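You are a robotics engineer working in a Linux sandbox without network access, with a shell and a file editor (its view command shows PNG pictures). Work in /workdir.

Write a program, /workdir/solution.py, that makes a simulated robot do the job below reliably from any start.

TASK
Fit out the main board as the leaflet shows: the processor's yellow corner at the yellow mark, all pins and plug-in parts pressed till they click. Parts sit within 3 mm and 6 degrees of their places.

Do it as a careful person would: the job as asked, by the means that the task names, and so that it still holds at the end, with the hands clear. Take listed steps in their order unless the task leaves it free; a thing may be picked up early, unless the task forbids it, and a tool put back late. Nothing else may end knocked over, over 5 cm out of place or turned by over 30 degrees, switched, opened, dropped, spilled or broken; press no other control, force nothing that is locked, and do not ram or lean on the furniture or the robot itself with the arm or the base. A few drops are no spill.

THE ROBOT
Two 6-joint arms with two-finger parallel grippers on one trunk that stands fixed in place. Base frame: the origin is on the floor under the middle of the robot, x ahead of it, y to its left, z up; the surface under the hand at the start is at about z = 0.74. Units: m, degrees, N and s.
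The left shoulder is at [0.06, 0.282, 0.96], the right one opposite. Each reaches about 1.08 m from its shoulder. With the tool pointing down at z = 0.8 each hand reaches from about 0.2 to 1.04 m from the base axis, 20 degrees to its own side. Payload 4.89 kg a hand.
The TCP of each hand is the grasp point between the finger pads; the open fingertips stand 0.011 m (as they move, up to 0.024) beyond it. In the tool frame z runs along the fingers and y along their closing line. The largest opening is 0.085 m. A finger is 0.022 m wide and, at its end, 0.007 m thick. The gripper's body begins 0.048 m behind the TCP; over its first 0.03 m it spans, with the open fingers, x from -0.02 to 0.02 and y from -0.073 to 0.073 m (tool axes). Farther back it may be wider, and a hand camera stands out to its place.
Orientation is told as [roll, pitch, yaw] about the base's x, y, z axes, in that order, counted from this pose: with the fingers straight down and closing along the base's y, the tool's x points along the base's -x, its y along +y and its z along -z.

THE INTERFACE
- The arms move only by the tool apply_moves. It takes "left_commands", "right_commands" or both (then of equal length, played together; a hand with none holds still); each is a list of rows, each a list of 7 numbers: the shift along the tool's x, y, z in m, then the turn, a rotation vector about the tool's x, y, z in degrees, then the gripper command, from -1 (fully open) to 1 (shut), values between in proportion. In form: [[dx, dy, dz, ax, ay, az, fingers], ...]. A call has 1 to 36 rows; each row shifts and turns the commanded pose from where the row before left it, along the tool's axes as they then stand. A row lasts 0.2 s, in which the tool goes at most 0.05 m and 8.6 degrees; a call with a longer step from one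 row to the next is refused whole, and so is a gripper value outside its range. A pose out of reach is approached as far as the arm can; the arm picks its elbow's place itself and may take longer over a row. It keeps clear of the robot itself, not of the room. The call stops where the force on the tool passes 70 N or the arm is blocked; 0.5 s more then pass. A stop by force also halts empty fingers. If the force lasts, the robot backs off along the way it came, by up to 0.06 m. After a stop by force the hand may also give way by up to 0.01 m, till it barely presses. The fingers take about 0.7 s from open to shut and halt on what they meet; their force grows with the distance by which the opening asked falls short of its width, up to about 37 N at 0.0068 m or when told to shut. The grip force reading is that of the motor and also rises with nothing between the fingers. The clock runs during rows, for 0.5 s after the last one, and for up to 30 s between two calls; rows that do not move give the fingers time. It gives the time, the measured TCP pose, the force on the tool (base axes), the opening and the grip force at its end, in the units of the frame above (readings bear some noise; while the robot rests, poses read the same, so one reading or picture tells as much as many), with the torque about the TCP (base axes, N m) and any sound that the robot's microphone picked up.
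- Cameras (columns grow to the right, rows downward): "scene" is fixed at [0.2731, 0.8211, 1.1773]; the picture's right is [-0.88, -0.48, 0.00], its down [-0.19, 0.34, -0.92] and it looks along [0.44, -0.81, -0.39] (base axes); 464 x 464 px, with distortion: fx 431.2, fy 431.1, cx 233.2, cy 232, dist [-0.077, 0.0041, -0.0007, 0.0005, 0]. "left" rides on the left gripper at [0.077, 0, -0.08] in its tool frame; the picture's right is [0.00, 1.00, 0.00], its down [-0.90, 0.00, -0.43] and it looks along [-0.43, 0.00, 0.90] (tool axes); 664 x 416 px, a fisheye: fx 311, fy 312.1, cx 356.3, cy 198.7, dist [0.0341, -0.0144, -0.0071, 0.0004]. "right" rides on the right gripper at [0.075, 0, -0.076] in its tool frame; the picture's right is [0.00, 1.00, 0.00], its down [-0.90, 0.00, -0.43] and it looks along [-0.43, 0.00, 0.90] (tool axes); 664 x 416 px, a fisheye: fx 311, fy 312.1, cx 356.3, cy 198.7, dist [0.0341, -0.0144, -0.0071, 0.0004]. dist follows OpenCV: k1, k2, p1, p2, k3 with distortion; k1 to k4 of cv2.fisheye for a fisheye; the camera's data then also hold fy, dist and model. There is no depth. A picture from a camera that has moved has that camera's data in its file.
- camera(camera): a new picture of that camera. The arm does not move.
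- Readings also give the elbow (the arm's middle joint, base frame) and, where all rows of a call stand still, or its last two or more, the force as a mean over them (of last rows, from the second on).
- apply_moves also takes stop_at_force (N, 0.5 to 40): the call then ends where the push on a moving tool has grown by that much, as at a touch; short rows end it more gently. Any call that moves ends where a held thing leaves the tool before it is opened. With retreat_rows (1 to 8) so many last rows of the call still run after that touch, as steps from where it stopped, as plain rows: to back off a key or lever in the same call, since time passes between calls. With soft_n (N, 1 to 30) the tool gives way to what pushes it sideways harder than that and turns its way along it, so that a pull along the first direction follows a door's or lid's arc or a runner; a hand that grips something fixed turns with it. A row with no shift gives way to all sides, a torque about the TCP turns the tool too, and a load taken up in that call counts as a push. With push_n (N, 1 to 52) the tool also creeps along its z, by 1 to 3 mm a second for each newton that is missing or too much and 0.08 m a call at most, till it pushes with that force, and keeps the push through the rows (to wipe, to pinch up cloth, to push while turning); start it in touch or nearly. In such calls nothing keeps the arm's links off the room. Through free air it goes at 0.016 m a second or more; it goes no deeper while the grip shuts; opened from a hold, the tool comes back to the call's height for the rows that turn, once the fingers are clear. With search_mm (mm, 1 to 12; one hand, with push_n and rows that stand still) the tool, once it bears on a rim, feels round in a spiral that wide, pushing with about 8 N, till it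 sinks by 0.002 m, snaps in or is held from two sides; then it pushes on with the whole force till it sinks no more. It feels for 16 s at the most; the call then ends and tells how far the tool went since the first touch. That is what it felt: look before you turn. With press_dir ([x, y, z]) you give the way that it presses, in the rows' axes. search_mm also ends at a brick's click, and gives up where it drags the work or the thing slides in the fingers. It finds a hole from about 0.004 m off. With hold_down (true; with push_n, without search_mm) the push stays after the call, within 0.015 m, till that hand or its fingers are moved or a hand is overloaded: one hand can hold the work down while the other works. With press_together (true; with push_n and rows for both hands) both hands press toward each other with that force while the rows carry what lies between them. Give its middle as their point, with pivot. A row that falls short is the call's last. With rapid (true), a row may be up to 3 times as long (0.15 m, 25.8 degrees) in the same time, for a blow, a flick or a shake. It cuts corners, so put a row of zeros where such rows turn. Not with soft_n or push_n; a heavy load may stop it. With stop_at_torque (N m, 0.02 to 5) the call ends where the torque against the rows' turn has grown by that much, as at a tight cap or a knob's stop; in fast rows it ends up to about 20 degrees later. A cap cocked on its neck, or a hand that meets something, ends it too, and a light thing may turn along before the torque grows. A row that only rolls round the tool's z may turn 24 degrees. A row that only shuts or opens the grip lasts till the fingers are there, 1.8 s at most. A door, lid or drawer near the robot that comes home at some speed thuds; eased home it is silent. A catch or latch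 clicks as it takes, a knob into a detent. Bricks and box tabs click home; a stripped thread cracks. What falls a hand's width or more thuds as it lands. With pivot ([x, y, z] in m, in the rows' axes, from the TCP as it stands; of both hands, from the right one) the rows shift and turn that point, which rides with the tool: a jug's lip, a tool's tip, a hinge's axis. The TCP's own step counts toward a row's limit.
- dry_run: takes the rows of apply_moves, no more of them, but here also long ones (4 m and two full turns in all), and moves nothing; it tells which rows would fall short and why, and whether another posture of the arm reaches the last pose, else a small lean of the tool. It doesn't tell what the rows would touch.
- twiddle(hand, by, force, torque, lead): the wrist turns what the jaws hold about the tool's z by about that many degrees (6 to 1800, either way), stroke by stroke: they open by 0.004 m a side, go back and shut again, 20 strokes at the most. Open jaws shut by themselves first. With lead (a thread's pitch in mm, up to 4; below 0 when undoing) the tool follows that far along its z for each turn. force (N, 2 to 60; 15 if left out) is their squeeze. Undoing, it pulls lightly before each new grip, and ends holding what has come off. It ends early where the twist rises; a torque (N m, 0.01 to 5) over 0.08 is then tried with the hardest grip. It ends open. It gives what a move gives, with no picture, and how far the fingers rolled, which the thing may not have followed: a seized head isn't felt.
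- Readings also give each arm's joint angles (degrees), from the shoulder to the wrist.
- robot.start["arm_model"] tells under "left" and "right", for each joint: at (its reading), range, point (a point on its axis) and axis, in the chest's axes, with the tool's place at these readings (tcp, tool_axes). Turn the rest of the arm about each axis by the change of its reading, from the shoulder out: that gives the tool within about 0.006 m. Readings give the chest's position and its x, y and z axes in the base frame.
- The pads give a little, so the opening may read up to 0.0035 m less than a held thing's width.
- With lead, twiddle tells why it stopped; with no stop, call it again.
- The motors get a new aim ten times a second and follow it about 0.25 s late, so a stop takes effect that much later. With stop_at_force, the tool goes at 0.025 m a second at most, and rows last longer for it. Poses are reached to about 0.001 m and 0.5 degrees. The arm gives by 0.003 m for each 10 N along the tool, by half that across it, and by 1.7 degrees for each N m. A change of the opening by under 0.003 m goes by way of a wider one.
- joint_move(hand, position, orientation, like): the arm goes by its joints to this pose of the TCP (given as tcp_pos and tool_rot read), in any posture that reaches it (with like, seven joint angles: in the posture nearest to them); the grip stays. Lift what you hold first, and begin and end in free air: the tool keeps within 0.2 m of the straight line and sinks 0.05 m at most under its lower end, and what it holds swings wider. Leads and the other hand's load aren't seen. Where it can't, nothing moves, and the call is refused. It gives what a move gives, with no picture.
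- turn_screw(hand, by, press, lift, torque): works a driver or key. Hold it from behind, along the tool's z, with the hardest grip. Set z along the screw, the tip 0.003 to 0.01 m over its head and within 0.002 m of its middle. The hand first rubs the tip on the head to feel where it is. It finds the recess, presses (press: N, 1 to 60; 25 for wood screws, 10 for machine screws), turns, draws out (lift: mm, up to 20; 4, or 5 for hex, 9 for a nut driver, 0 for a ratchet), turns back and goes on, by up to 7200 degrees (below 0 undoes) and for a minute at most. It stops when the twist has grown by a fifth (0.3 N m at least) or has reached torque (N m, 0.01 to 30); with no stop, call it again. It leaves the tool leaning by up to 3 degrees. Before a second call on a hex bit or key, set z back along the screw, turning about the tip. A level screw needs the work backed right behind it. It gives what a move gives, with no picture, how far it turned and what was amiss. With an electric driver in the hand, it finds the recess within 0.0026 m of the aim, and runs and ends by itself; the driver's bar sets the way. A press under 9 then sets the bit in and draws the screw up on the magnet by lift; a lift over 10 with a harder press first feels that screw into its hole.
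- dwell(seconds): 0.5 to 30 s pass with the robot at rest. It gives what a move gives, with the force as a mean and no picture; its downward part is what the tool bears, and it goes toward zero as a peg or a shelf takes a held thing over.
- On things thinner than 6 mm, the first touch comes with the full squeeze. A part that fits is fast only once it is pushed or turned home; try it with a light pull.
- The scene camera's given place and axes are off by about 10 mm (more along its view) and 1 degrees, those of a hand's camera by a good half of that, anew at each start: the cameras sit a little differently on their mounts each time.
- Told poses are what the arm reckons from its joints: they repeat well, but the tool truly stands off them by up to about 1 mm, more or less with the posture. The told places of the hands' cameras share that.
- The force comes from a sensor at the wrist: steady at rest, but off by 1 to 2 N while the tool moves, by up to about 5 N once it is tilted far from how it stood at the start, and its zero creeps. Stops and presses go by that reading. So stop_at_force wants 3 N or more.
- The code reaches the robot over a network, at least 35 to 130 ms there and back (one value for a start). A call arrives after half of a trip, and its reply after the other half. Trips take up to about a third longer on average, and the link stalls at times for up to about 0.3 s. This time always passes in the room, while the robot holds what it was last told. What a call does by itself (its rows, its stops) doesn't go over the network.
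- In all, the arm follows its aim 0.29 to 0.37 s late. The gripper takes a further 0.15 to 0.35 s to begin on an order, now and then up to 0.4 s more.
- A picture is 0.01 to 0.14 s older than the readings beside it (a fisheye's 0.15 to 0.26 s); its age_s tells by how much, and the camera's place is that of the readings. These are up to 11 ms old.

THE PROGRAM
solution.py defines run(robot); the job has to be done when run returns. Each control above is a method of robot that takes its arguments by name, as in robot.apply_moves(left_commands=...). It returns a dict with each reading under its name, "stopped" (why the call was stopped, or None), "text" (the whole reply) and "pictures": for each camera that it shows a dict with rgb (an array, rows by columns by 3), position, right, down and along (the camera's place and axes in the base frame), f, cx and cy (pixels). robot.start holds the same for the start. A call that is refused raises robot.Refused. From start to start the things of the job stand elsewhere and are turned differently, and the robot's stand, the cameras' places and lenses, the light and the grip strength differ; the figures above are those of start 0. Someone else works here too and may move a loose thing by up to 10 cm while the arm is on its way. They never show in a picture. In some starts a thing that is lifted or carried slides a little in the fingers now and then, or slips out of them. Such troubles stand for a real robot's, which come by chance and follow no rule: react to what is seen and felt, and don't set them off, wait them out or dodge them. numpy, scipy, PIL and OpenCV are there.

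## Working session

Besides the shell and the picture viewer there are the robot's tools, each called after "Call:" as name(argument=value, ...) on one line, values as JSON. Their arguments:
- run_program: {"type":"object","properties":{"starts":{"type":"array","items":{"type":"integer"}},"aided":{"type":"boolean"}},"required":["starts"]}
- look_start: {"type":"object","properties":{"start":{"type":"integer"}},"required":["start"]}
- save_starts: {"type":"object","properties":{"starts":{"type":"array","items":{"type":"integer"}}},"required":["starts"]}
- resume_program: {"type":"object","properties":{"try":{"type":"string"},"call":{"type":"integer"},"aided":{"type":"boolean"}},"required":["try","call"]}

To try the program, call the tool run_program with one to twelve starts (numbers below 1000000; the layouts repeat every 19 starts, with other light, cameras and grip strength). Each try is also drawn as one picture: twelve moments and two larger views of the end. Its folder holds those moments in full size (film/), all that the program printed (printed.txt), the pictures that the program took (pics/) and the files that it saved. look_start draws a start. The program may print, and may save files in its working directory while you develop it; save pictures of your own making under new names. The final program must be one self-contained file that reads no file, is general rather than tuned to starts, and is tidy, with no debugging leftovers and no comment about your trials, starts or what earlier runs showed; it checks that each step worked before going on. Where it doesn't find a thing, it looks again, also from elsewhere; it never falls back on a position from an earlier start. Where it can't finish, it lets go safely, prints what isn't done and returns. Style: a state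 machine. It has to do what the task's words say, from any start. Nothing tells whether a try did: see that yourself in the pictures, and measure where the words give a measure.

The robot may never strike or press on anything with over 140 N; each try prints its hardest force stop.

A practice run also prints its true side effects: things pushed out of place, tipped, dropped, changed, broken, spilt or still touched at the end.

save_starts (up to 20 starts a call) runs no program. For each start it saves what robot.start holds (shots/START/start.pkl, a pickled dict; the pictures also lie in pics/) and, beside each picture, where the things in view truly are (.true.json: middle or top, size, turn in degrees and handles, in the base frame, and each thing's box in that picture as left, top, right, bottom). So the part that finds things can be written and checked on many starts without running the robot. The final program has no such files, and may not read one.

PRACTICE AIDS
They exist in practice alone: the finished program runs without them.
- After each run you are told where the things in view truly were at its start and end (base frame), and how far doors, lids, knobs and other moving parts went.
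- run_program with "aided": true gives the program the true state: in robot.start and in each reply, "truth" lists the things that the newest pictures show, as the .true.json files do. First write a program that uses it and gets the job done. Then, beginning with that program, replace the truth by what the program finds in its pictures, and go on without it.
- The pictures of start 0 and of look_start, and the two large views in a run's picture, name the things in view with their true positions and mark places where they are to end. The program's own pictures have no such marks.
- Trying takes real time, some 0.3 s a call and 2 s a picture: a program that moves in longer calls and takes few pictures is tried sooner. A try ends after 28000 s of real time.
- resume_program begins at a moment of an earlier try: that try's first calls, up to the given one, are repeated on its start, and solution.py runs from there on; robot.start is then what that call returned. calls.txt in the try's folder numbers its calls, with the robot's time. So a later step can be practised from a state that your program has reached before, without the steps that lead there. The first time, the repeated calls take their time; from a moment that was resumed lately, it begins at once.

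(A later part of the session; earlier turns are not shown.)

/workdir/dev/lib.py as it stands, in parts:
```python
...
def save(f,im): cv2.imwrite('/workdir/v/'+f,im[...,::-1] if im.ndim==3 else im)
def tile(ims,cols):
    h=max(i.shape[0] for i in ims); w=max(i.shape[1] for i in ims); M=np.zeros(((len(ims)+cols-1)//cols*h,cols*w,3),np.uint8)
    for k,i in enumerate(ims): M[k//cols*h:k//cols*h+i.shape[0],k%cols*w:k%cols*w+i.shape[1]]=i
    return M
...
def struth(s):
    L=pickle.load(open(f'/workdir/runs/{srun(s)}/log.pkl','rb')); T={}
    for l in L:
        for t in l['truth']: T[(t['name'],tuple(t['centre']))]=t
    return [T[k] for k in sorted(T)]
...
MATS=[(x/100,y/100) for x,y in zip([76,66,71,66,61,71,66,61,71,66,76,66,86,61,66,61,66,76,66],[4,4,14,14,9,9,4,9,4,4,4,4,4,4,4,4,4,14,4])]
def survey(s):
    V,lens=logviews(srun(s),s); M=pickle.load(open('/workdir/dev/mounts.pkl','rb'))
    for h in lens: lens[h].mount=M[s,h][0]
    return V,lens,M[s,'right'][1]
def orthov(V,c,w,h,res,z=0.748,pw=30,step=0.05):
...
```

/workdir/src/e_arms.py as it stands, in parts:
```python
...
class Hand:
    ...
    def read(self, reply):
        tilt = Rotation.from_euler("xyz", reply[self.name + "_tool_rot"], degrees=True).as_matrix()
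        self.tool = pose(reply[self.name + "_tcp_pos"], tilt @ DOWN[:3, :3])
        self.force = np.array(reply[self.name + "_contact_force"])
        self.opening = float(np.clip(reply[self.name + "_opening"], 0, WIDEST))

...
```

```bash
cd /workdir && cat src/c_vision.py
```

```text
# ---------------------------------------------------------------- pictures

OPPONENT = np.array([[0.2, 0.2, 0.2], [0.8, -0.8, 0.0], [0.4, 0.4, -0.8]], np.float32)


class Lens:
    """A hand's fisheye camera: its intrinsics and its pose in the tool frame."""

    def __init__(self, picture, tool):
        self.focus = np.array([picture["f"], picture["fy"]])
        self.centre = np.array([picture["cx"], picture["cy"]])
        self.bend = np.r_[np.array(picture["dist"])[::-1], 1.0]
        self.size = np.array(picture["rgb"].shape[1::-1])
        self.told = inverse(tool) @ frame(picture["position"], picture["along"], picture["down"])
        self.mount = self.told.copy()
        self.balance = np.ones(3)

    def pixels(self, points):
        radius = np.hypot(points[..., 0], points[..., 1]) + 1e-12
        angle = np.arctan2(radius, points[..., 2])
        scale = angle * np.polyval(self.bend, angle ** 2) / radius
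        return points[..., :2] * scale[..., None] * self.focus + self.centre

    def rays(self, pixels):
        flat = (pixels - self.centre) / self.focus
        bent = angle = np.hypot(flat[..., 0], flat[..., 1]) + 1e-12
        for _ in range(5):
            angle = bent / np.polyval(self.bend, np.minimum(angle, 1.4) ** 2)
        return np.concatenate([flat * (np.sin(angle) / bent)[..., None], np.cos(angle)[..., None]], -1)

    def shows(self, pixels, margin=3):
        return np.all((pixels > margin) & (pixels < self.size - 1 - margin), -1) \
            & (np.linalg.norm((pixels - self.centre) / self.focus, axis=-1) < 1.06)


def sample(image, pixels):
    rows = pixels.reshape(-1, 2).astype(np.float32)
    padded = np.resize(rows, (-(-max(len(rows), 1) // 1024), 1024, 2))
    values = cv2.remap(image, padded, None, cv2.INTER_LINEAR, borderMode=cv2.BORDER_REPLICATE)
    return values.reshape((-1,) + image.shape[2:])[:len(rows)].reshape(pixels.shape[:-1] + image.shape[2:])


class View:
    """A picture with the pose and the opening of the hand that took it."""

    def __init__(self, rgb, lens, tool, opening, others=()):
        self.rgb, self.lens, self.tool, self.opening, self.others = rgb, lens, tool, opening, list(others)

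    @property
    def place(self):
        return self.tool @ self.lens.mount

    @property
    def eye(self):
        return self.place[:3, 3]

    @property
    def hands(self):
        return [(hand_shape(self.opening), self.tool)] + self.others

    def pixels(self, points):
        return self.lens.pixels(apply(inverse(self.place), points))

    def rays(self, pixels):
        return self.lens.rays(pixels) @ self.place[:3, :3].T

    def opponent(self):
        smooth = cv2.GaussianBlur(self.rgb.astype(np.float32), (0, 0), 0.6)
        return cv2.transform(smooth, (OPPONENT * self.lens.balance).astype(np.float32))


def trace(scene, eye, rays):
    """What the rays meet in a list of (shape, pose): depth, index in the list (or -1), colour and normal."""
    depth, which = np.full(len(rays), np.inf), np.full(len(rays), -1)
    colour, normal = np.full((len(rays), 3), 125.0), np.zeros((len(rays), 3))
    for index, (shape, T) in enumerate(scene):
        reach, owner, facing = shape.cast(apply(inverse(T), eye), rays @ T[:3, :3])
        nearer = reach < depth
        depth[nearer], which[nearer] = reach[nearer], index
        colour[nearer], normal[nearer] = shape.colours[owner[nearer]], facing[nearer] @ T[:3, :3].T
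    return depth, which, colour, normal


class Edges:
    """The visible edges of a shape in one view, each point with the steps in colour found across it."""

    def __init__(self, view, shape, T, around, reach):
        eye = view.eye
        points, along = shape.outline_from(apply(inverse(T), eye))
        points, along = apply(T, points), along @ T[:3, :3].T
        pixels = view.pixels(points)
        run = view.pixels(points + along * 1e-4) - pixels
        distance = np.linalg.norm(points - eye, axis=1)
        extent = np.linalg.norm(run, axis=1) * 1e4
        keep = view.lens.shows(pixels) & (extent * distance > 0.3 * view.lens.focus[0])
        points, pixels, distance, extent = points[keep], pixels[keep], distance[keep], extent[keep]
        across = unit(run[keep])[:, ::-1] * (1, -1)

        offsets = np.array([-1.6, -0.45, 0.45, 1.6])[:, None, None]
        others = [(other, place) for other, place in around if other is not shape]
        found = trace([(shape, T)] + others, eye, view.rays(pixels + offsets * across).reshape(-1, 3))
        depth, which, colour, normal = [a.reshape((4, len(points)) + a.shape[1:]) for a in found]
        own = (which == 0) & (np.abs(depth - distance) < 0.02 * distance)
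        hidden = np.any(depth < distance * 0.97, 0) | np.any((which > 0) & (depth < distance - 0.5 * MM), 0)
        contrast = (colour[2] - colour[1]) @ OPPONENT.T
        pale = np.minimum(colour[1], colour[2]).min(1) > 100
        strong = (np.linalg.norm(contrast, axis=1) > 28) & ~pale
        crease = (np.sum(normal[1] * normal[2], 1) < 0.7) | ~(own[1] & own[2])
        plain = np.all(colour[0] == colour[1], 1) & np.all(colour[3] == colour[2], 1)
        keep = (own[1] | own[2]) & ~hidden & (strong | crease)
        inner = own[1] & own[2] & np.all(colour[1] == colour[2], 1)
        weight = np.where(inner, 0.3, 1.0) * np.where(plain, 1.0, 0.3) * np.minimum(1, extent * shape.step / 3)

        self.view = view
        self.points = apply(inverse(T), points[keep])
        self.pixels, self.across, self.weight = pixels[keep], across[keep], weight[keep]
        self.find_steps(unit(contrast[keep]), strong[keep], reach)

    def find_steps(self, contrast, strong, reach):
        offsets = np.arange(-reach - 1, reach + 1.01, 0.5)
        line = self.pixels[:, None] + offsets[:, None] * self.across[:, None]
        side = self.across[:, None, ::-1] * (1, -1)
        image = self.view.opponent()
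        profile = (sample(image, line - side) + sample(image, line) + sample(image, line + side)) / 3
        slope = profile[:, 2:] - profile[:, :-2]
        size, signed = np.linalg.norm(slope, axis=2), np.einsum("nkc,nc->nk", slope, contrast)
        size = np.where(strong[:, None], np.where(signed > 0, np.sqrt(size * np.abs(signed)), 0), size)
        before, here, after = size[:, :-2], size[:, 1:-1], size[:, 2:]
        peak = (here > before) & (here >= after)
        exact = offsets[2:-2] + 0.25 * (after - before) / np.maximum(2 * here - before - after, 1e-6)
        best = np.argsort(-here * peak, axis=1)[:, :4]
        height = np.take_along_axis(here * peak, best, 1)
        self.steps = np.clip(np.take_along_axis(exact, best, 1), -reach - 1, reach + 1)
        self.trust = height ** 2 / (height ** 2 + 4.0 ** 2 + (0.4 * height[:, :1]) ** 2)

    def pull(self, T, spread):
        """For the shape at T: its points, how each moves in the picture, its miss in pixels, and its match."""
        points = apply(T, self.points)
        nudged = self.view.pixels(points + np.vstack([np.zeros(3), np.eye(3) * 1e-5])[:, None])
        slope = np.sum((nudged[1:] - nudged[0]) * self.across, -1).T / 1e-5
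        miss = self.steps - np.sum((nudged[0] - self.pixels) * self.across, 1)[:, None]
        match = self.trust * np.exp(-0.5 * (miss / spread) ** 2)
        return points, slope, np.sum(miss * match ** 2, 1) / (np.sum(match ** 2, 1) + 1e-12), match.max(1)

    def equations(self, T, spread, centre):
        """Normal equations for a twist of the shape about centre."""
        points, slope, miss, match = self.pull(T, spread)
        rows = np.hstack([slope, np.cross(points - centre, slope)])
        weighted = rows * (self.weight * match / (match + 0.3) / spread ** 2)[:, None]
        return weighted.T @ rows, weighted.T @ miss

    def score(self, T):
        return np.array([np.sum(self.weight * self.pull(T, 0.9)[3]), np.sum(self.weight)])


def spreads(reach):
    return np.geomspace(max(reach / 2, 0.9), max(reach / 6, 0.6), 5)


class Fit:
    """A shape moved from a first guess till its edges lie on those in the views.

    slack holds how far the guess may be off, in mm along and in degrees about the three axes.
    The score is the share of the edges that were found where they should be.
    """

    def __init__(self, shape, guess, views, slack, around=(), reaches=(6, 3, 2), centre=None, axes=np.eye(3)):
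        self.pose = guess
        self.centre = apply(guess, shape.middle) if centre is None else centre
        self.basis = np.kron(np.eye(2), axes) * np.r_[np.array(slack[:3]) * MM, np.radians(slack[3:])]
        moved = np.zeros(6)
        for reach in reaches:
            self.edges = [Edges(v, shape, self.pose, list(around) + v.hands, reach) for v in views]
            for spread in spreads(reach):
                matrix, vector = self.equations(spread, self.centre + self.basis[:3] @ moved)
                self.doubt = np.linalg.inv(self.basis.T @ matrix @ self.basis + np.eye(6))
                moved += self.doubt @ (self.basis.T @ vector - moved)
                self.pose = twisted(guess, self.basis @ moved, self.centre)
        self.matched, self.seen = sum(e.score(self.pose) for e in self.edges)
        self.score = self.matched / (self.seen + 5)

    def equations(self, spread, centre):
        terms = [e.equations(self.pose, spread, centre) for e in self.edges]
        return [0.3 * sum(column) for column in zip(*terms)]


def skew(v):
    return np.cross(np.eye(3), v)


def twist_between(A, B, centre):
    """The twist about centre that takes A to B."""
    step = B @ inverse(A)
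    return np.r_[apply(step, centre) - centre, rotation_vector(step)]


def rough_mount(lens, views):
    """Sets the lens on its mount by the dark faces of the open fingers, which stand out in a blend of pictures."""
    mixed = copy.copy(views[0])
    mixed.rgb, mixed.others = np.sort([v.rgb for v in views], axis=0)[-3:].mean(0), []
    light = cv2.GaussianBlur(np.log(mixed.rgb.mean(2) + 10).astype(np.float32), (0, 0), 1.5)
    half, tip = mixed.opening / MM / 2, finger_reach(mixed.opening) / MM
    pairs = [((-9, y, tip - z), (-13.5, y, tip - z)) for y in (-half, half) for z in range(6, 36, 4)] \
        + [((x, y, tip - 2), (x, y, tip + 2.5)) for y in (-half, half) for x in range(-6, 7, 2)] \
        + [((9, y, tip - z), (9, y * (1 + 4 / half), tip - z + 1.5)) for y in (-half, half) for z in range(6, 36, 6)]
    seen = apply(inverse(lens.told), np.array(pairs) * MM)
    offsets = np.mgrid[-15:15.1:1.0, -15:15.1:1.0, -32:32.1:2.0].reshape(3, -1).T * MM
    dark, bright = sample(light, lens.pixels(seen - offsets[:, None, None])).transpose(2, 0, 1)
    lens.mount = lens.told @ pose(offsets[np.minimum(bright - dark, 0.6).mean(1).argmax()])
    fingers = Fit(hand_shape(mixed.opening), mixed.tool, [mixed], (2, 2, 3, 0.3, 0.3, 0.3), reaches=(4, 3, 2),
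                  centre=mixed.eye)
    lens.mount = inverse(fingers.pose) @ mixed.place
    return fingers.score


def fine_mount(lens, views, board):
    """Sets the lens on its mount so that the fingers and the board agree in all views; gives the board's pose."""
    play = np.diag(np.r_[[0.3 * MM] * 3, np.radians([0.05] * 3)] ** 2)
    for reaches in ((8, 4, 2), (3, 2)):
        centre = board[:3, 3]
        known = np.r_[[10 * MM] * 3, np.radians([0.5] * 3), [0.3 * MM + 0.01] * 3, np.radians([0.05, 0.05, 5])] ** -2
        matrix, vector = np.diag(known), np.zeros(12)
        vector[:6] = known[:6] * twist_between(lens.mount, lens.told, np.zeros(3))
        vector[9:11] = known[9:11] * np.cross(board[:3, 2], Z)[:2]
        for view in views:
            R, tcp = view.tool[:3, :3], view.tool[:3, 3]
            sightings = [(Fit(hand_shape(view.opening), view.tool, [view], (1, 1, 1, 0.3, 0.3, 0.3), reaches=reaches[1:],
                              centre=tcp), view.tool, tcp, 0),
                         (Fit(BOARD, board, [view], (3, 3, 3, 0.6, 0.6, 1), reaches=reaches), board, centre, 1)]
            for found, expected, about, on_board in sightings:
                if found.score > 0.3:
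                    H, g = found.equations(0.6, about)
                    g = g + H @ twist_between(expected, found.pose, about)
                    soften = np.linalg.inv(np.eye(6) + H @ play * (1 if on_board else 0.2))
                    J = np.hstack([-np.block([[R, -skew(about - tcp) @ R], [0 * R, R]]), on_board * np.eye(6)])
                    matrix, vector = matrix + J.T @ soften @ H @ J, vector + J.T @ soften @ g
        change = np.linalg.solve(matrix, vector)
        lens.mount = twisted(lens.mount, change[:6], np.zeros(3))
        board = twisted(board, change[6:], centre)
    return board
```

```bash
cd /workdir && cat src/e_arms.py && cat dev/lib.py dev/build.py dev/edit.py
```

```text
# ---------------------------------------------------------------- the arms

WIDEST = 0.085
SHOULDER = np.array([0.06, -0.42, 0.96])
UPPER_ARM, FOREARM, WRIST_OFFSET, WRIST_LINK, TOOL_LENGTH = 0.425, 0.392, 0.134, 0.1, 0.242
JOINT_RANGES = np.array([(-60, 100), (-40, 85), (12, 158), (-60, 267), (14, 166), (-172, 172)])
ROW_SHIFT, ROW_TURN, MOST_ROWS = 0.045, 8.3, 36


def dot(a, b):
    return np.sum(a * b, -1)


class Hand:
    """One arm with its gripper and its camera, as last read."""

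    def __init__(self, name, start):
        self.name = name
        self.side = 1 if name == "left" else -1
        self.read(start)
        self.lens = Lens(start["pictures"][name], self.tool)
        self.aim, self.asked = self.tool, WIDEST
        self.part = None

    def read(self, reply):
        tilt = Rotation.from_euler("xyz", reply[self.name + "_tool_rot"], degrees=True).as_matrix()
        self.tool = pose(reply[self.name + "_tcp_pos"], tilt @ DOWN[:3, :3])
        self.force = np.array(reply[self.name + "_contact_force"])
        self.opening = float(np.clip(reply[self.name + "_opening"], 0, WIDEST))

    def posture(self, tools):
        """For tool poses: the joint angles (NaN out of reach), and balls (centre, radius) that fill the arm."""
        mirror = np.array([1, -self.side, 1])
        tool_x, tool_z, place = [tools[..., :3, column] * mirror for column in (0, 2, 3)]
        wrist = place - TOOL_LENGTH * tool_z
        out = wrist - SHOULDER
        with np.errstate(invalid="ignore"):
            swing = np.arctan2(out[..., 1], out[..., 0]) - np.arcsin(WRIST_OFFSET / np.hypot(out[..., 0], out[..., 1]))
            ahead = np.stack([np.cos(swing), np.sin(swing), 0 * swing], -1)
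            across = np.cross(Z, ahead)
            strut = unit(np.cross(tool_z, across))
            heel = out - WRIST_LINK * strut
            far, high = dot(heel, ahead), heel[..., 2]
            bend = np.arccos((far ** 2 + high ** 2 - UPPER_ARM ** 2 - FOREARM ** 2) / (2 * UPPER_ARM * FOREARM))
            lean = np.arctan2(far, high) - np.arctan2(FOREARM * np.sin(bend), UPPER_ARM + FOREARM * np.cos(bend))
            joints = np.degrees(np.stack([
                swing, lean, bend, lean + bend + np.arctan2(strut[..., 2], dot(strut, ahead)),
                np.arccos(dot(tool_z, across)),
                np.arctan2(dot(np.cross(-strut, tool_x), tool_z), dot(-strut, tool_x))], -1))
        elbow = SHOULDER + UPPER_ARM * (ahead * np.sin(lean)[..., None] + Z * np.cos(lean)[..., None])
        heel = heel + SHOULDER
        limbs = [(SHOULDER + WRIST_OFFSET * across, elbow + WRIST_OFFSET * across, 0.065, 7),
                 (elbow, heel - WRIST_OFFSET * across, 0.055, 8),
                 (heel - 0.15 * across, heel, 0.052, 4), (heel - 0.02 * strut, wrist, 0.052, 3),
                 (wrist - 0.02 * tool_z, place - 0.125 * tool_z, 0.048, 4)]
        centres = [(a + (b - a) * share) * mirror for a, b, _, count in limbs for share in np.linspace(0, 1, count)]
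        return joints, np.stack(centres, -2), np.concatenate([[radius] * count for _, _, radius, count in limbs])

    def leeway(self, tools):
        """How many degrees the joint nearest to its limit has left; below zero the pose is out of reach."""
        joints = self.posture(tools)[0]
        return np.nan_to_num(np.minimum(joints - JOINT_RANGES[:, 0], JOINT_RANGES[:, 1] - joints).min(-1), nan=-99)


def divided(poses, step=ROW_SHIFT, degrees=ROW_TURN):
    """The same way with poses put in between, so that no step is too long."""
    way = [poses[0]]
    for A, B in zip(poses, poses[1:]):
        count = max(1, int(np.ceil(max(distance_between(A, B) / step, angle_between(A, B) / degrees))))
        way += [blend(A, B, (k + 1) / count) for k in range(count)]
    return way


def rows_along(way, opening):
    fingers = float(np.clip(1 - 2 * opening / WIDEST, -1, 1))
    steps = [inverse(A) @ B for A, B in zip(way, way[1:])]
    return [[*map(float, step[:3, 3]), *map(float, np.degrees(rotation_vector(step))), fingers] for step in steps]


class Rig:
    """The robot's controls, in terms of poses in the base frame."""

    def __init__(self, robot):
        self.robot = robot
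        self.left, self.right = self.hands = [Hand(name, robot.start) for name in ("left", "right")]
        self.heard = ""

    def other(self, hand):
        return self.right if hand is self.left else self.left

    def note(self, reply):
        for hand in self.hands:
            hand.read(reply)
        self.heard += reply["text"]
        return reply

    def play(self, ways, rest=0, step=ROW_SHIFT, degrees=ROW_TURN, **options):
        """Moves each hand through its list of poses, then rests for some rows; gives why it stopped, if it did."""
        ways = {hand: divided([hand.aim] + list(way), step, degrees) for hand, way in ways.items()}
        length = max(2, max(len(way) for way in ways.values()) + rest)
        rows = {hand.name + "_commands": rows_along(way + way[-1:] * (length - len(way)), hand.asked)
                for hand, way in ways.items()}
        for first in range(0, length - 1, MOST_ROWS):
            commands = {key: value[first:first + MOST_ROWS] for key, value in rows.items()}
            stopped = self.note(self.robot.apply_moves(**commands, **options))["stopped"]
            if stopped:
                break
        for hand, way in ways.items():
            arrived = distance_between(hand.tool, way[-1]) < 0.008 and angle_between(hand.tool, way[-1]) < 3
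            hand.aim = way[-1] if arrived and not stopped and "push_n" not in options else hand.tool
        return stopped

    def picture(self, hand):
        rgb = self.robot.camera(camera=hand.name)["pictures"][hand.name]["rgb"]
        return View(rgb, hand.lens, hand.tool, round(hand.opening, 4))
import glob,os,pickle,sys,json,time
os.environ.setdefault('OPENBLAS_NUM_THREADS','1')
for _f in sorted(glob.glob('/workdir/src/[a-y]_*.py')): exec(compile(open(_f).read(),_f,'exec'))
np.set_printoptions(precision=2,suppress=True,linewidth=170)
def told_place(p): return frame(p['position'],p['along'],p['down'])
def toolpose(st,h): return pose(st[h+'_tcp_pos'],Rotation.from_euler('xyz',st[h+'_tool_rot'],degrees=True).as_matrix()@DOWN[:3,:3])
def mklens(start,h):
    if isinstance(start,int): start=pickle.load(open(f'/workdir/shots/{start}/start.pkl','rb'))
    return Lens(start['pictures'][h],toolpose(start,h))
def save(f,im): cv2.imwrite('/workdir/v/'+f,im[...,::-1] if im.ndim==3 else im)
def tile(ims,cols):
    h=max(i.shape[0] for i in ims); w=max(i.shape[1] for i in ims); M=np.zeros(((len(ims)+cols-1)//cols*h,cols*w,3),np.uint8)
    for k,i in enumerate(ims): M[k//cols*h:k//cols*h+i.shape[0],k%cols*w:k%cols*w+i.shape[1]]=i
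    return M
def draw(view,items,centre=None,half=None,size=480,gam=0.7,around=(),box=None,text=''):
    if box is None:
        c=view.pixels(np.array(centre)); r=half/np.linalg.norm(centre-view.eye)*view.lens.focus[0]; box=(c[0]-r,c[1]-r,c[0]+r,c[1]+r)
    s=size/(box[2]-box[0]); H=int((box[3]-box[1])*s)
    im=cv2.warpAffine(view.rgb,np.array([[s,0,-s*box[0]],[0,s,-s*box[1]]]),(size,H),flags=cv2.INTER_CUBIC)
    im=(255*(im/255.)**gam).astype(np.uint8)
    for shape,T in items:
        ar=[a for a in list(around)+view.hands if a[0] is not shape]
        e=Edges(view,shape,T,ar,2); m=e.pull(T,0.9)[3]
        for p,a,w,k in zip(e.pixels,e.across,e.weight,m):
            t=np.array([a[1],-a[0]])*min(0.8,4/s); q=[tuple(np.round(((p+d)-box[:2])*s*16).astype(int)) for d in (-t,t)]
            cv2.line(im,q[0],q[1],(0,255,0) if k>0.4 else (255,0,255),1,cv2.LINE_AA,4)
    cv2.putText(im,text,(3,14),0,0.5,(255,255,0),1)
    return im
def show6(T): return np.r_[T[:3,3]*1e3,np.degrees(rotation_vector(T))]
def logviews(run,start):
    L=pickle.load(open(f'/workdir/runs/{run}/log.pkl','rb')); lens={h:mklens(start,h) for h in('left','right')}; V=[]
    for r in L:
        (h,p),=r['pictures'].items(); v=View(p['rgb'],lens[h],r['st'].get('read',told_place(p)@inverse(lens[h].told)),r['st'][h+'_opening']); v.hand=h; v.st=r['st']; V.append(v)
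    return V,lens
def baviews(run,start):
    sys.path.insert(0,'/workdir/dev'); import base
    fs,cc,_=pickle.load(open(f'/workdir/runs/{run}/ba.pkl','rb')); lens={h:mklens(start,h) for h in('left','right')}; V=[]
    for f,c in zip(fs,cc):
        if '000_' in f: continue
        h='left' if 'left' in f else 'right'; p=json.load(open('/workdir/'+f[:-4]+'.json')); p['rgb']=c.rgb
        v=View(p['rgb'],lens[h],pose(c.p,c.R)@inverse(lens[h].mount),0.0853); v.hand=h; v.name=f[-13:]; V.append(v)
    return V,lens
def facefit(shape,obs,reach=3,only=None,prior=1.5,quiet=False):
    """obs: list of (view,T,around). prints face positions of each solid."""
    data={}
    for v,T,around in obs:
        e=Edges(v,shape,T,[a for a in list(around)+v.hands if a[0] is not shape],reach)
        pts,slope,_,_=e.pull(T,1); slope=slope@T[:3,:3]
        done=np.zeros(len(pts),bool)
        for k,s in list(enumerate(shape.solids))[::-1]:
            if not s.sharp: continue
            q=apply(inverse(s.place),e.points); g=slope@s.place[:3,:3]; tol=2e-5
            inz=(q[:,2]>s.span[0]-tol)&(q[:,2]<s.span[1]+tol)
            cols=[(np.abs(q[:,2]-z)<tol)*g[:,2] for z in s.span]
            if s.radius:
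                d=q[:,:2]-s.outline.mean(0); on=inz&(np.abs(np.linalg.norm(d,axis=1)-s.radius)<tol)
                cols+=[g[:,0],g[:,1],np.sum(unit(d)*g[:,:2],1)/2]
            else:
                st,run,out=s.sides(); D=q[:,:2]@out[:,:2].T-np.sum(out[:,:2]*st,1); on=inz&(np.abs(D.max(1))<tol)
                cols+=[(np.abs(D[:,j])<tol)*(g@out[j]) for j in range(len(out))]
            on&=~done; done|=on
            if on.any(): data.setdefault(k,[]).append((np.array(cols).T[on]*MM,e.steps[on],e.trust[on],e.weight[on]))
    res={}
    for k in sorted(data):
        if only is not None and k not in only: continue
        s=shape.solids[k]; J,S,Tr,W=[np.concatenate(c) for c in zip(*data[k])]; x=np.zeros(J.shape[1])
        for sp in list(np.geomspace(reach/2,0.5,8))+[0.5]*3:
            miss=S-(J@x)[:,None]; m=Tr*np.exp(-.5*(miss/sp)**2); r=(miss*m**2).sum(1)/((m**2).sum(1)+1e-12); w=W*m.max(1)/(m.max(1)+.3)/sp**2*0.1
            A=J.T@(J*w[:,None])+np.eye(len(x))/prior**2; x+=np.linalg.solve(A,J.T@(w*r)-x/prior**2)
        sd=np.sqrt(np.diag(np.linalg.inv(A))); f=lambda a,d:('%.2f'%a if d<0.12 else '%.1f?'%a if d<0.5 else '(%.1f)'%a)
        o=s.place[:3,3]*1e3; ax=s.place[:3,:3]; nm=lambda n:'xyz'[np.abs(n).argmax()]
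        def val(n,off): # n: world dir, off: along n
            sg=np.sign(n[np.abs(n).argmax()]); return sg*(off+n@o)
        txt=nm(ax[:,2])+'[%s %s]'%tuple(f(val(ax[:,2],s.span[i]*1e3+x[i]),sd[i]) for i in (0,1))
        if s.radius:
            c=s.outline.mean(0)*1e3; txt+=' c %s %s d %s'%(f(val(ax[:,0],c[0]+x[2]),sd[2]),f(val(ax[:,1],c[1]+x[3]),sd[3]),f(2e3*s.radius+x[4],sd[4]))
        else:
            st,run,out=s.sides(); vs=[]
            for j in range(len(out)):
                n=ax@out[j]; vs.append((nm(n) if np.abs(n).max()>.999 else '/',val(n,out[j,:2]@st[j]*1e3+x[2+j]) if np.abs(n).max()>.999 else x[2+j],sd[2+j]))
            for a in 'xyz/':
                u=sorted((b,c) for n,b,c in vs if n==a)
                if u: txt+=' %s[%s]'%(a,' '.join(f(*t) for t in u))+('c%.2f w%.2f'%((u[0][0]+u[1][0])/2,u[1][0]-u[0][0]) if len(u)==2 and a!='/' else '')
        if not quiet: print(k,s.colour,txt,'m%.2f'%np.average(m.max(1),weights=W))
        res[k]=x
    return res
sys.path.insert(0,'/workdir/dev')
def srun(s): return ('007' if s<10 else '008')+f'_start{s}'
def struth(s):
    L=pickle.load(open(f'/workdir/runs/{srun(s)}/log.pkl','rb')); T={}
    for l in L:
        for t in l['truth']: T[(t['name'],tuple(t['centre']))]=t
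    return [T[k] for k in sorted(T)]
def boardpose(tr):
    t=[t for t in tr if t['name']=='main board'][0]; return pose((*t['centre'][:2],BOARD_Z),turn(Z,t['yaw'])[:3,:3])
def mounterr(l): return show6(inverse(l.told)@l.mount)
MATS=[(x/100,y/100) for x,y in zip([76,66,71,66,61,71,66,61,71,66,76,66,86,61,66,61,66,76,66],[4,4,14,14,9,9,4,9,4,4,4,4,4,4,4,4,4,14,4])]
def survey(s):
    V,lens=logviews(srun(s),s); M=pickle.load(open('/workdir/dev/mounts.pkl','rb'))
    for h in lens: lens[h].mount=M[s,h][0]
    return V,lens,M[s,'right'][1]
def orthov(V,c,w,h,res,z=0.748,pw=30,step=0.05):
    u,v=np.meshgrid((np.arange(int(w/res))+.5)*res-w/2,h/2-(np.arange(int(h/res))+.5)*res)
    P=np.dstack([c[0]+v,c[1]-u,0*u+z]); acc=np.zeros(P.shape); W=np.zeros(P.shape[:2])
    for vw in V:
        px=vw.pixels(P); m=vw.lens.shows(px)&~((px[...,1]>245)&(np.abs(px[...,0]-vw.lens.centre[0])>75))&(px[...,1]<370)
        d=unit(vw.eye-P)[...,2]; wt=m*d**pw; acc+=cv2.remap(vw.rgb,px.astype(np.float32),None,cv2.INTER_CUBIC)*wt[...,None]; W+=wt
    im=(255*(acc/(W[...,None]+1e-40)/255.)**0.75).astype(np.uint8)
    if step:
        ov=im.copy(); H,Wd=im.shape[:2]
        for k in range(-40,60):
            x=int(round(Wd/2-(k*step-c[1])/res-.5)); y=int(round(H/2-(k*step-c[0])/res-.5))
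            if 0<=x<Wd: cv2.line(ov,(x,0),(x,H),(255,255,0),1); cv2.putText(im,'%d'%round(k*step*1e3),(x+2,12),0,0.4,(255,0,0),1)
            if 0<=y<H: cv2.line(ov,(0,y),(Wd,y),(255,255,0),1); cv2.putText(im,'%d'%round(k*step*1e3),(2,y-2),0,0.4,(255,0,0),1)
        im=cv2.addWeighted(im,0.85,ov,0.15,0)
    return im
def shown(s,run='009'):
    V,lens=logviews(f'{run}_start{s}',s); M=pickle.load(open('/workdir/dev/mounts.pkl','rb'))
    for h in lens: lens[h].mount=M[s,h][0]
    for v in V:
        v.tag=v.st['tag']; v.others=[(hand_shape(round(v.st['other'][1],4)),v.st['other'][0])]
    return V
def rectv(v,T,xr,yr,res,step=10,gam=0.7,text=''):
    """plane z=0 of T; x right, y up; ranges mm"""
    xs=np.arange(xr[0],xr[1],res)+res/2; ys=np.arange(yr[1],yr[0],-res)-res/2
    u,w=np.meshgrid(xs,ys); P=apply(T,np.dstack([u,w,0*u])*MM)
    vs=v if isinstance(v,list) else [v]
    im=np.mean([cv2.remap(q.rgb,q.pixels(P).astype(np.float32),None,cv2.INTER_CUBIC) for q in vs],0)
    im=(255*(im/255.)**gam).astype(np.uint8); ov=im.copy(); H,W=im.shape[:2]
    if step:
      for k in range(-60,60):
        x=int(round((k*step-xr[0])/res-.5)); y=int(round((yr[1]-k*step)/res-.5))
        if 0<=x<W: cv2.line(ov,(x,0),(x,H),(255,255,0),1); cv2.putText(im,'%d'%(k*step),(x+2,12),0,0.4,(0,255,255),1)
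        if 0<=y<H: cv2.line(ov,(0,y),(W,y),(255,255,0),1); cv2.putText(im,'%d'%(k*step),(2,y-2),0,0.4,(0,255,255),1)
    im=cv2.addWeighted(im,0.85,ov,0.15,0); cv2.putText(im,text,(3,H-5),0,0.5,(255,255,0),1)
    return im
def handfix(v):
    """the other hand's true pose in this view, by its fingers"""
    sh,H=v.others[0]; o=v.others; v.others=[]
    f=Fit(sh,H,[v],(2,2,2,.5,.5,.5),reaches=(5,3,2),centre=H[:3,3]); v.others=[(sh,f.pose)]; return f
def tri(vs,pts,off,half,size):
    """pts: {index:(u,v) within crop}; gives point in the holder's tool frame, mm"""
    A=np.zeros((3,3)); b=np.zeros(3); R=[]
    for i,(u,w) in pts.items():
        v=vs[i]; H=v.others[0][1]; C=apply(H,(0,0,off)); c=v.pixels(C); r=half/np.linalg.norm(C-v.eye)*v.lens.focus[0]
        d=v.rays(c-r+np.array([u%size,w%size])*2*r/size)@H[:3,:3]; e=apply(inverse(H),v.eye); P=np.eye(3)-np.outer(d,d); A+=P; b+=P@e; R.append((P,e))
    p=np.linalg.solve(A,b); return p*1e3, max(np.linalg.norm(P@(p-e)) for P,e in R)*1e3
def showviews(s,name):
    vs=[v for v in shown(s) if v.tag==name+' show']
    for v in vs: handfix(v)
    return vs
import glob,sys
# python3 dev/build.py            -> final program from src/
# python3 dev/build.py exp/x.py   -> src (without z_) + experiment
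fs=sorted(glob.glob('/workdir/src/[a-z]_*.py'))
if len(sys.argv)>1: fs=fs+sys.argv[1:]
open('/workdir/solution.py','w').write(''.join(open(f).read() for f in fs))
compile(open('/workdir/solution.py').read(),'solution.py','exec'); print(len(open('/workdir/solution.py').readlines()),'lines')
def edit(f,*pairs):
    s=open('/workdir/'+f).read()
    for a,b in zip(pairs[::2],pairs[1::2]):
        assert s.count(a)==1,(f,s.count(a),a)
        s=s.replace(a,b)
    open('/workdir/'+f,'w').write(s)
```

```bash
cd /workdir && cat exp/phys2.py exp/survey.py dev/io_.py; ls v | head -100; ls runs; du -sh runs; df -h . | tail -1
```

```text
import os,pickle,time
def run(robot):
    s=int(os.getcwd().split('start')[-1])%19; t0=time.time()
    M=pickle.load(open('/workdir/dev/mounts.pkl','rb')); B=M[s,'right'][1]
    rig=Rig(robot); log=[]; L,R=rig.left,rig.right; np.set_printoptions(precision=1,suppress=True)
    out=open('out.txt','w')
    def P(*a): print(*a,file=out,flush=True)
    for h in rig.hands: h.lens.mount=M[s,h.name][0]
    def shot(h,tag):
        r=robot.camera(camera=h.name); o=rig.other(h)
        log.append({'pictures':r['pictures'],'st':{h.name+'_opening':h.opening,'tag':tag,'other':(o.tool,o.opening),'read':h.tool},'truth':r.get('truth')})
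        return View(r['pictures'][h.name]['rgb'],h.lens,h.tool,round(h.opening,4))
    def park(h): return pose((0.45,0.4*h.side,1.0),DOWN[:3,:3])
    def at(x,y,z,yaw): return pose((x,y,z))@turn(Z,yaw)
    def err(h,T): return np.r_[(h.tool[:3,3]-T[:3,3])*1e3,np.degrees(rotation_vector(h.tool@inverse(T)))]
    def heard():
        t=re.findall(r'heard: [a-z, ]*',rig.heard); rig.heard=''; return t
    def grasp(z,w,yaw=0,x=0,y=0): return shift(x,y,z)@shift(z=finger_reach(w*MM)/MM)@turn(Z,yaw)@DOWN
    J={1:[('processor',R,at(.703,-.132,.757,0),grasp(-1.5,37.5),52,(35,20,5,0),8),
          ('cooler',R,None,grasp(18,50),70,(35,20,9.7,0),15),
          ('push pin',R,at(.618,-.126,.745,0),grasp(29,13),30,(-2.5,-17.5,0.7,0),13.5),
          ('square heat sink',L,at(.759,.012,.74,-30),grasp(8,28),46,(-57,-17,1.5,0),4.6),
          ('coin cell',L,at(.541,.216,.746,-90),grasp(12,3),20,(-99,-20,0.6,0),10.3),
          ('disk module',L,at(.586,.316,.746,-90),grasp(24,6),24,(-97,-79,0.6,0),7.1),
          ('boot stick',L,at(.587,.216,.746,-90),grasp(24,8),24,(-99,-47,0.6,0),7.6),
          ('security module',L,at(.587,.266,.746,-90),grasp(14,6),24,(-59,-79,0.6,0),7.1),
          ('memory card',R,at(.540,-.182,.746,-90),grasp(14,4),20,(35,-50,0.6,0),6)],
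       18:[('narrow heat sink',L,at(.82,.33,.74,3),grasp(8,14,90),34,(100,22,1.5,0),4.6),
          ('switch',L,at(.459,.023,.74,2),grasp(11,14),34,(-61,-52,0.6,0),8.2),
          ('buzzer',L,at(.788,.223,.74,44.1),grasp(11,14),34,(-27,58,0.6,0),8.2),
          ('memory card',R,at(.514,-.187,.746,-89),grasp(14,4),20,(35,-50,0.6,0),6),
          ('network card',L,at(.672,.267,.746,180)@shift(-7,7.5,0),grasp(45,2,90),22,(-64,66,0.6,0),8.8)]}[s]
    for name,h,T,g,op,seat,top in J:
        sh=SHAPES[name]; o=rig.other(h); rig.play({o:[park(o)]})
        if T is None: T=at(.683,-.272,.744,0)
        S=shift(*seat[:3])@turn(Z,seat[3])
        sym={'square heat sink':4,'cooler':4,'push pin':4,'switch':2,'buzzer':2,'narrow heat sink':2,'coin cell':2}.get(name,1)
        _,g,S=max([(min(h.leeway(T@gg),h.leeway(B@SS@gg),60)-0.1*angle_between(T@gg,B@SS@gg)-0.05*angle_between(T@gg,DOWN),gg,SS) for gg in (g,g@turn(Z,180)) for SS in [S@turn(Z,360/sym*k) for k in range(sym)]],key=lambda r:r[0])
        h.asked=op*MM; rig.play({h:[lifted(T@g,0.12)@shift(y=40)]},rest=2); v1=shot(h,name+' pre')
        rig.play({h:[lifted(T@g,0.04)]},rest=2); v2=shot(h,name+' pre')
        tl=5 if name=='cooler' else 1 if 'card' in name else 0.1
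        f=max((Fit(sh,T@turn(a,d),[v1,v2],(2,2,2 if name=='cooler' else .3,tl,tl,3 if name!='buzzer' else 0.1)) for a,d in ([(X,4),(X,-4),(Y,4),(Y,-4)] if name=='cooler' else [(X,0)])),key=lambda f:f.score)
        P('=====',name,'score %.2f'%f.score,(f.pose[:3,3]-T[:3,3])*1e3,'%.1f'%angle_between(f.pose,T)); T=f.pose; G=T@g
        rig.play({h:[lifted(G,0.02)]},rest=1); e0=err(h,lifted(G,0.02))
        st=rig.play({h:[G]},rest=1,stop_at_force=8); P('grasp',st,e0,err(h,G)); g=inverse(T)@h.tool; g=g@shift(y=-g[:3,1]@g[:3,3]*1e3)
        h.asked=0; rig.play({h:[]},rest=7); G=h.tool; f0=h.force.copy()
        rig.play({h:[lifted(G,0.02)]},step=0.005); rig.play({h:[lifted(G,0.09)]})
        K=B@S@g; hov=(top-seat[2]+6)*MM
        rig.play({h:[pose((*K[:2,3],h.tool[2,3]),K[:3,:3]),lifted(K,hov+0.01)]},rest=2); v=shot(h,name+' hover')
        fb=Fit(BOARD,B,[v],(2,2,.5,.2,.2,.5),around=[(sh,h.tool@inverse(g))])
        fp=Fit(sh,h.tool@inverse(g),[v],(1,1,1,1,1,1),around=[(BOARD,fb.pose)],reaches=(3,2))
        P('hover op %.1f board %.2f'%(h.opening*1e3,fb.score),(apply(fb.pose,S[:3,3])-apply(B,S[:3,3]))*1e3,'part %.2f'%fp.score,(inverse(h.tool)@fp.pose-inverse(g))[:3,3]*1e3,'%.1f'%angle_between(fp.pose,h.tool@inverse(g)))
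        Bh=fb.pose; K=Bh@S@g
        def where(): return (inverse(Bh@S)@h.tool@inverse(g))[:3,3]*1e3+(0,0,seat[2])
        def descend(dx,dy):
            lag=h.aim@inverse(h.tool); Ko=lag@Bh@S@shift(dx,dy)@g
            rig.play({h:[lifted(Ko,hov+0.004),lifted(Ko,hov-0.003)]},rest=1,step=0.005); w0=where(); f0=h.force.copy()
            st=rig.play({h:[lifted(Ko,-0.001)]},rest=1,step=0.0012,stop_at_force=4)
            hd=heard(); P(' off',dx,dy,w0,'->',where(),(h.force-f0)@(Bh@S)[:3,:3],(st or '')[:80],hd); return hd
        def special(**k):
            t=rig.robot.apply_moves(**{h.name+'_commands':[[0,0,0,0,0,0,1]]*k.pop('n')},**k); rig.note(t); h.aim=h.tool
            P('   ',k,where(),h.force,t['clock'],t['stopped'],heard(),[l for l in t['text'].split('\n') if not re.match(r'(left|right|chest|clock|truth|heard)',l)])
        hd=descend(0,0)
        if name not in('processor','cooler'):
            if not hd: special(n=8,push_n=14,soft_n=2)
            rig.play({h:[lifted(h.tool,hov+0.012)]},step=0.003); rig.play({h:[lifted(h.aim,-0.006)]},rest=1); P('  out',heard(),'%.1f'%(h.opening*1e3))
            hd=descend(1.3,-1.3)
            special(n=3,push_n=13,search_mm=3)
        else: special(n=6,push_n=5,soft_n=1)
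        shot(h,name+' in')
        h.asked=h.opening+0.008; rig.play({h:[]},rest=5); rig.play({h:[lifted(h.aim,0.04)]},step=0.01,rest=2); v=shot(h,name+' done')
        fb=Fit(BOARD,Bh,[v],(2,2,.5,.2,.2,.5),around=[(sh,Bh@S)]); fp=Fit(sh,fb.pose@S,[v],(.5,.5,2,1,1,1),around=[(BOARD,fb.pose)])
        P('  board moved',(apply(fb.pose,S[:3,3])-apply(Bh,S[:3,3]))*1e3,'after %.2f'%fp.score,(inverse(fb.pose)@fp.pose)[:3,3]*1e3,heard())
        rig.play({h:[lifted(h.tool,0.08)]})
    for h in rig.hands: rig.play({h:[park(h)]})
    pickle.dump(log,open('log.pkl','wb')); print('real',time.time()-t0)

import os,pickle,time
def camera_pose(hand, eye, pitch, yaw=0.0):
    R = turn(Z, yaw) @ turn(Y, pitch) @ DOWN
    return pose(np.array(eye) - apply(R, hand.lens.mount[:3, 3]), R[:3, :3])
def run(robot):
    s=int(os.getcwd().split('start')[-1])%19; t0=time.time()
    mx=[76,66,71,66,61,71,66,61,71,66,76,66,86,61,66,61,66,76,66][s]/100; my=[4,4,14,14,9,9,4,9,4,4,4,4,4,4,4,4,4,14,4][s]/100
    rig=Rig(robot); log=[]; truth={}
    def shot(h):
        r=robot.camera(camera=h.name); log.append({'pictures':r['pictures'],'st':{h.name+'_opening':h.opening},'truth':r.get('truth')})
    for col,rows in ((0,(-0.24,-0.07,0.10)),(1,(0.10,-0.07,-0.24))):
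        for x in rows:
            st=rig.play({rig.left:[camera_pose(rig.left,(mx+x,my+0.27-0.18*col,1.01),15)],rig.right:[camera_pose(rig.right,(mx+x,my-0.09-0.18*col,1.01),15)]},rest=2)
            if st: print(st)
            shot(rig.left); shot(rig.right)
    b=[t for l in log for t in l['truth'] if t['name']=='main board'][0]['centre']
    for h in rig.hands:
        o=rig.other(h); rig.play({o:[pose((0.45,0.45*o.side,1.0),DOWN[:3,:3])]})
        for yaw,op in ((-70,0.085),(20,0.05),(110,0.02)):
            yaw*=-h.side; h.asked=op
            st=rig.play({h:[camera_pose(h,np.r_[b[:2],0.93]-0.05*apply(turn(Z,yaw),X),5,yaw)]},rest=2)
            if st: print(st)
            shot(h)
        h.asked=0.085
    pickle.dump(log,open('log.pkl','wb')); print('real',time.time()-t0)
import json,cv2,glob,numpy as np
from base import *
def load(f):
    f=f[:-4] if f.endswith('.png') else f
    p=json.load(open(f+'.json')); p['rgb']=cv2.imread(f+'.png')[...,::-1].copy(); return p
def rect(c,o,ex,ey,w,h,res,interp=cv2.INTER_CUBIC):
    u,v=np.meshgrid((np.arange(int(w/res))+.5)*res-w/2,(np.arange(int(h/res))+.5)*res-h/2)
    P=np.array(o)+u[...,None]*np.array(ex)+v[...,None]*np.array(ey)
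    uv=c.project(P).astype(np.float32)
    return cv2.remap(c.rgb,uv[...,0],uv[...,1],interp)
def save(f,im): cv2.imwrite(f,im[...,::-1] if im.ndim==3 else im)
l0.png
l1.png
l2.png
l3.png
m.png
m2.png
m3.png
m4.png
mont.py
o.png
o0.png
s0_left.png
s0_right.png
s0_scene.png
002_start1
003_start0
004_start0
005_start6
005_start9
006_start6
007_start0
007_start1
007_start2
007_start3
007_start4
007_start5
007_start6
007_start7
007_start8
007_start9
008_start10
008_start11
008_start12
008_start13
008_start14
008_start15
008_start16
008_start17
008_start18
009_start1
009_start18
009_start4
009_start5
010_start1
010_start18
011_start1
012_start1
012_start18
1.3G	runs
/dev/vda        252G  2.8G   79G   4% /
```

View /workdir/start0/pics/000_scene.png

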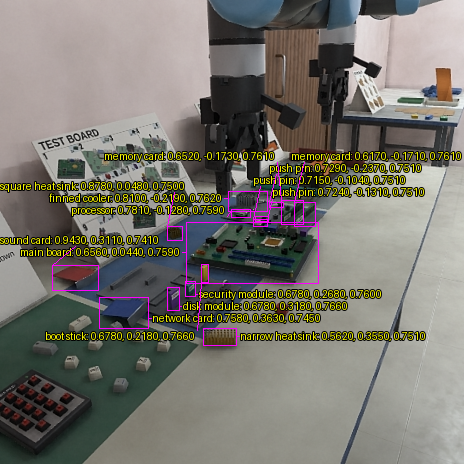

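```bash
cd /workdir && cat > /tmp/a.py <<'E'
exec(open('/workdir/dev/lib.py').read())
ims=[]
for s in (1,2):
    V,lens,B=survey(s); ims.append(orthov(V[:12],MATS[s],1.0,0.56,0.00066,z=0.744))
save('o.png',tile(ims,1))
for t in struth(1): print({k:t[k] for k in t if k not in('box',)})
E
python3 /tmp/a.py
```

```text
{'name': 'boot stick', 'centre': [0.587, 0.216, 0.766], 'size': [0.016, 0.008, 0.04], 'yaw': -90.0, 'tilt': 0, 'foot_top_z': [0.746, 0.786]}
{'name': 'disk module', 'centre': [0.586, 0.316, 0.766], 'size': [0.024, 0.007, 0.04], 'yaw': -90.0, 'tilt': 0, 'foot_top_z': [0.746, 0.786]}
{'name': 'finned cooler', 'centre': [0.683, -0.272, 0.761], 'size': [0.087, 0.087, 0.034], 'yaw': 0.0, 'tilt': 5, 'foot_top_z': [0.74, 0.782]}
{'name': 'main board', 'centre': [0.579, 0.036, 0.759], 'size': [0.244, 0.206, 0.038], 'yaw': -92.0, 'tilt': 0, 'foot_top_z': [0.74, 0.778]}
{'name': 'memory card', 'centre': [0.54, -0.182, 0.761], 'size': [0.133, 0.004, 0.031], 'yaw': -90.0, 'tilt': 0, 'foot_top_z': [0.746, 0.777]}
{'name': 'memory card', 'centre': [0.575, -0.183, 0.761], 'size': [0.133, 0.004, 0.031], 'yaw': -90.0, 'tilt': 0, 'foot_top_z': [0.746, 0.777]}
{'name': 'narrow heat sink', 'centre': [0.625, 0.349, 0.755], 'size': [0.014, 0.05, 0.022], 'yaw': 152.0, 'tilt': 10, 'foot_top_z': [0.74, 0.77]}
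{'name': 'network card', 'centre': [0.713, 0.204, 0.75], 'size': [0.018, 0.075, 0.064], 'yaw': 148.0, 'tilt': 81, 'foot_top_z': [0.734, 0.766]}
{'name': 'processor', 'centre': [0.703, -0.132, 0.759], 'size': [0.038, 0.038, 0.005], 'yaw': 0.0, 'tilt': 0, 'foot_top_z': [0.757, 0.762]}
{'name': 'push pin', 'centre': [0.504, -0.155, 0.747], 'size': [0.013, 0.013, 0.042], 'yaw': -71.0, 'tilt': 91, 'foot_top_z': [0.74, 0.754]}
{'name': 'push pin', 'centre': [0.604, -0.224, 0.751], 'size': [0.013, 0.013, 0.042], 'yaw': -53.0, 'tilt': 90, 'foot_top_z': [0.745, 0.758]}
{'name': 'push pin', 'centre': [0.618, -0.126, 0.766], 'size': [0.013, 0.013, 0.042], 'yaw': 90.0, 'tilt': 0, 'foot_top_z': [0.745, 0.787]}
{'name': 'push pin', 'centre': [0.654, -0.161, 0.751], 'size': [0.013, 0.013, 0.042], 'yaw': -138.0, 'tilt': 90, 'foot_top_z': [0.745, 0.758]}
{'name': 'security module', 'centre': [0.587, 0.266, 0.76], 'size': [0.02, 0.007, 0.028], 'yaw': -90.0, 'tilt': 0, 'foot_top_z': [0.746, 0.774]}
{'name': 'sound card', 'centre': [0.771, 0.335, 0.742], 'size': [0.018, 0.099, 0.064], 'yaw': -56.0, 'tilt': 90, 'foot_top_z': [0.727, 0.758]}
{'name': 'square heat sink', 'centre': [0.759, 0.012, 0.75], 'size': [0.028, 0.028, 0.02], 'yaw': -30.0, 'tilt': 0, 'foot_top_z': [0.74, 0.76]}
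```

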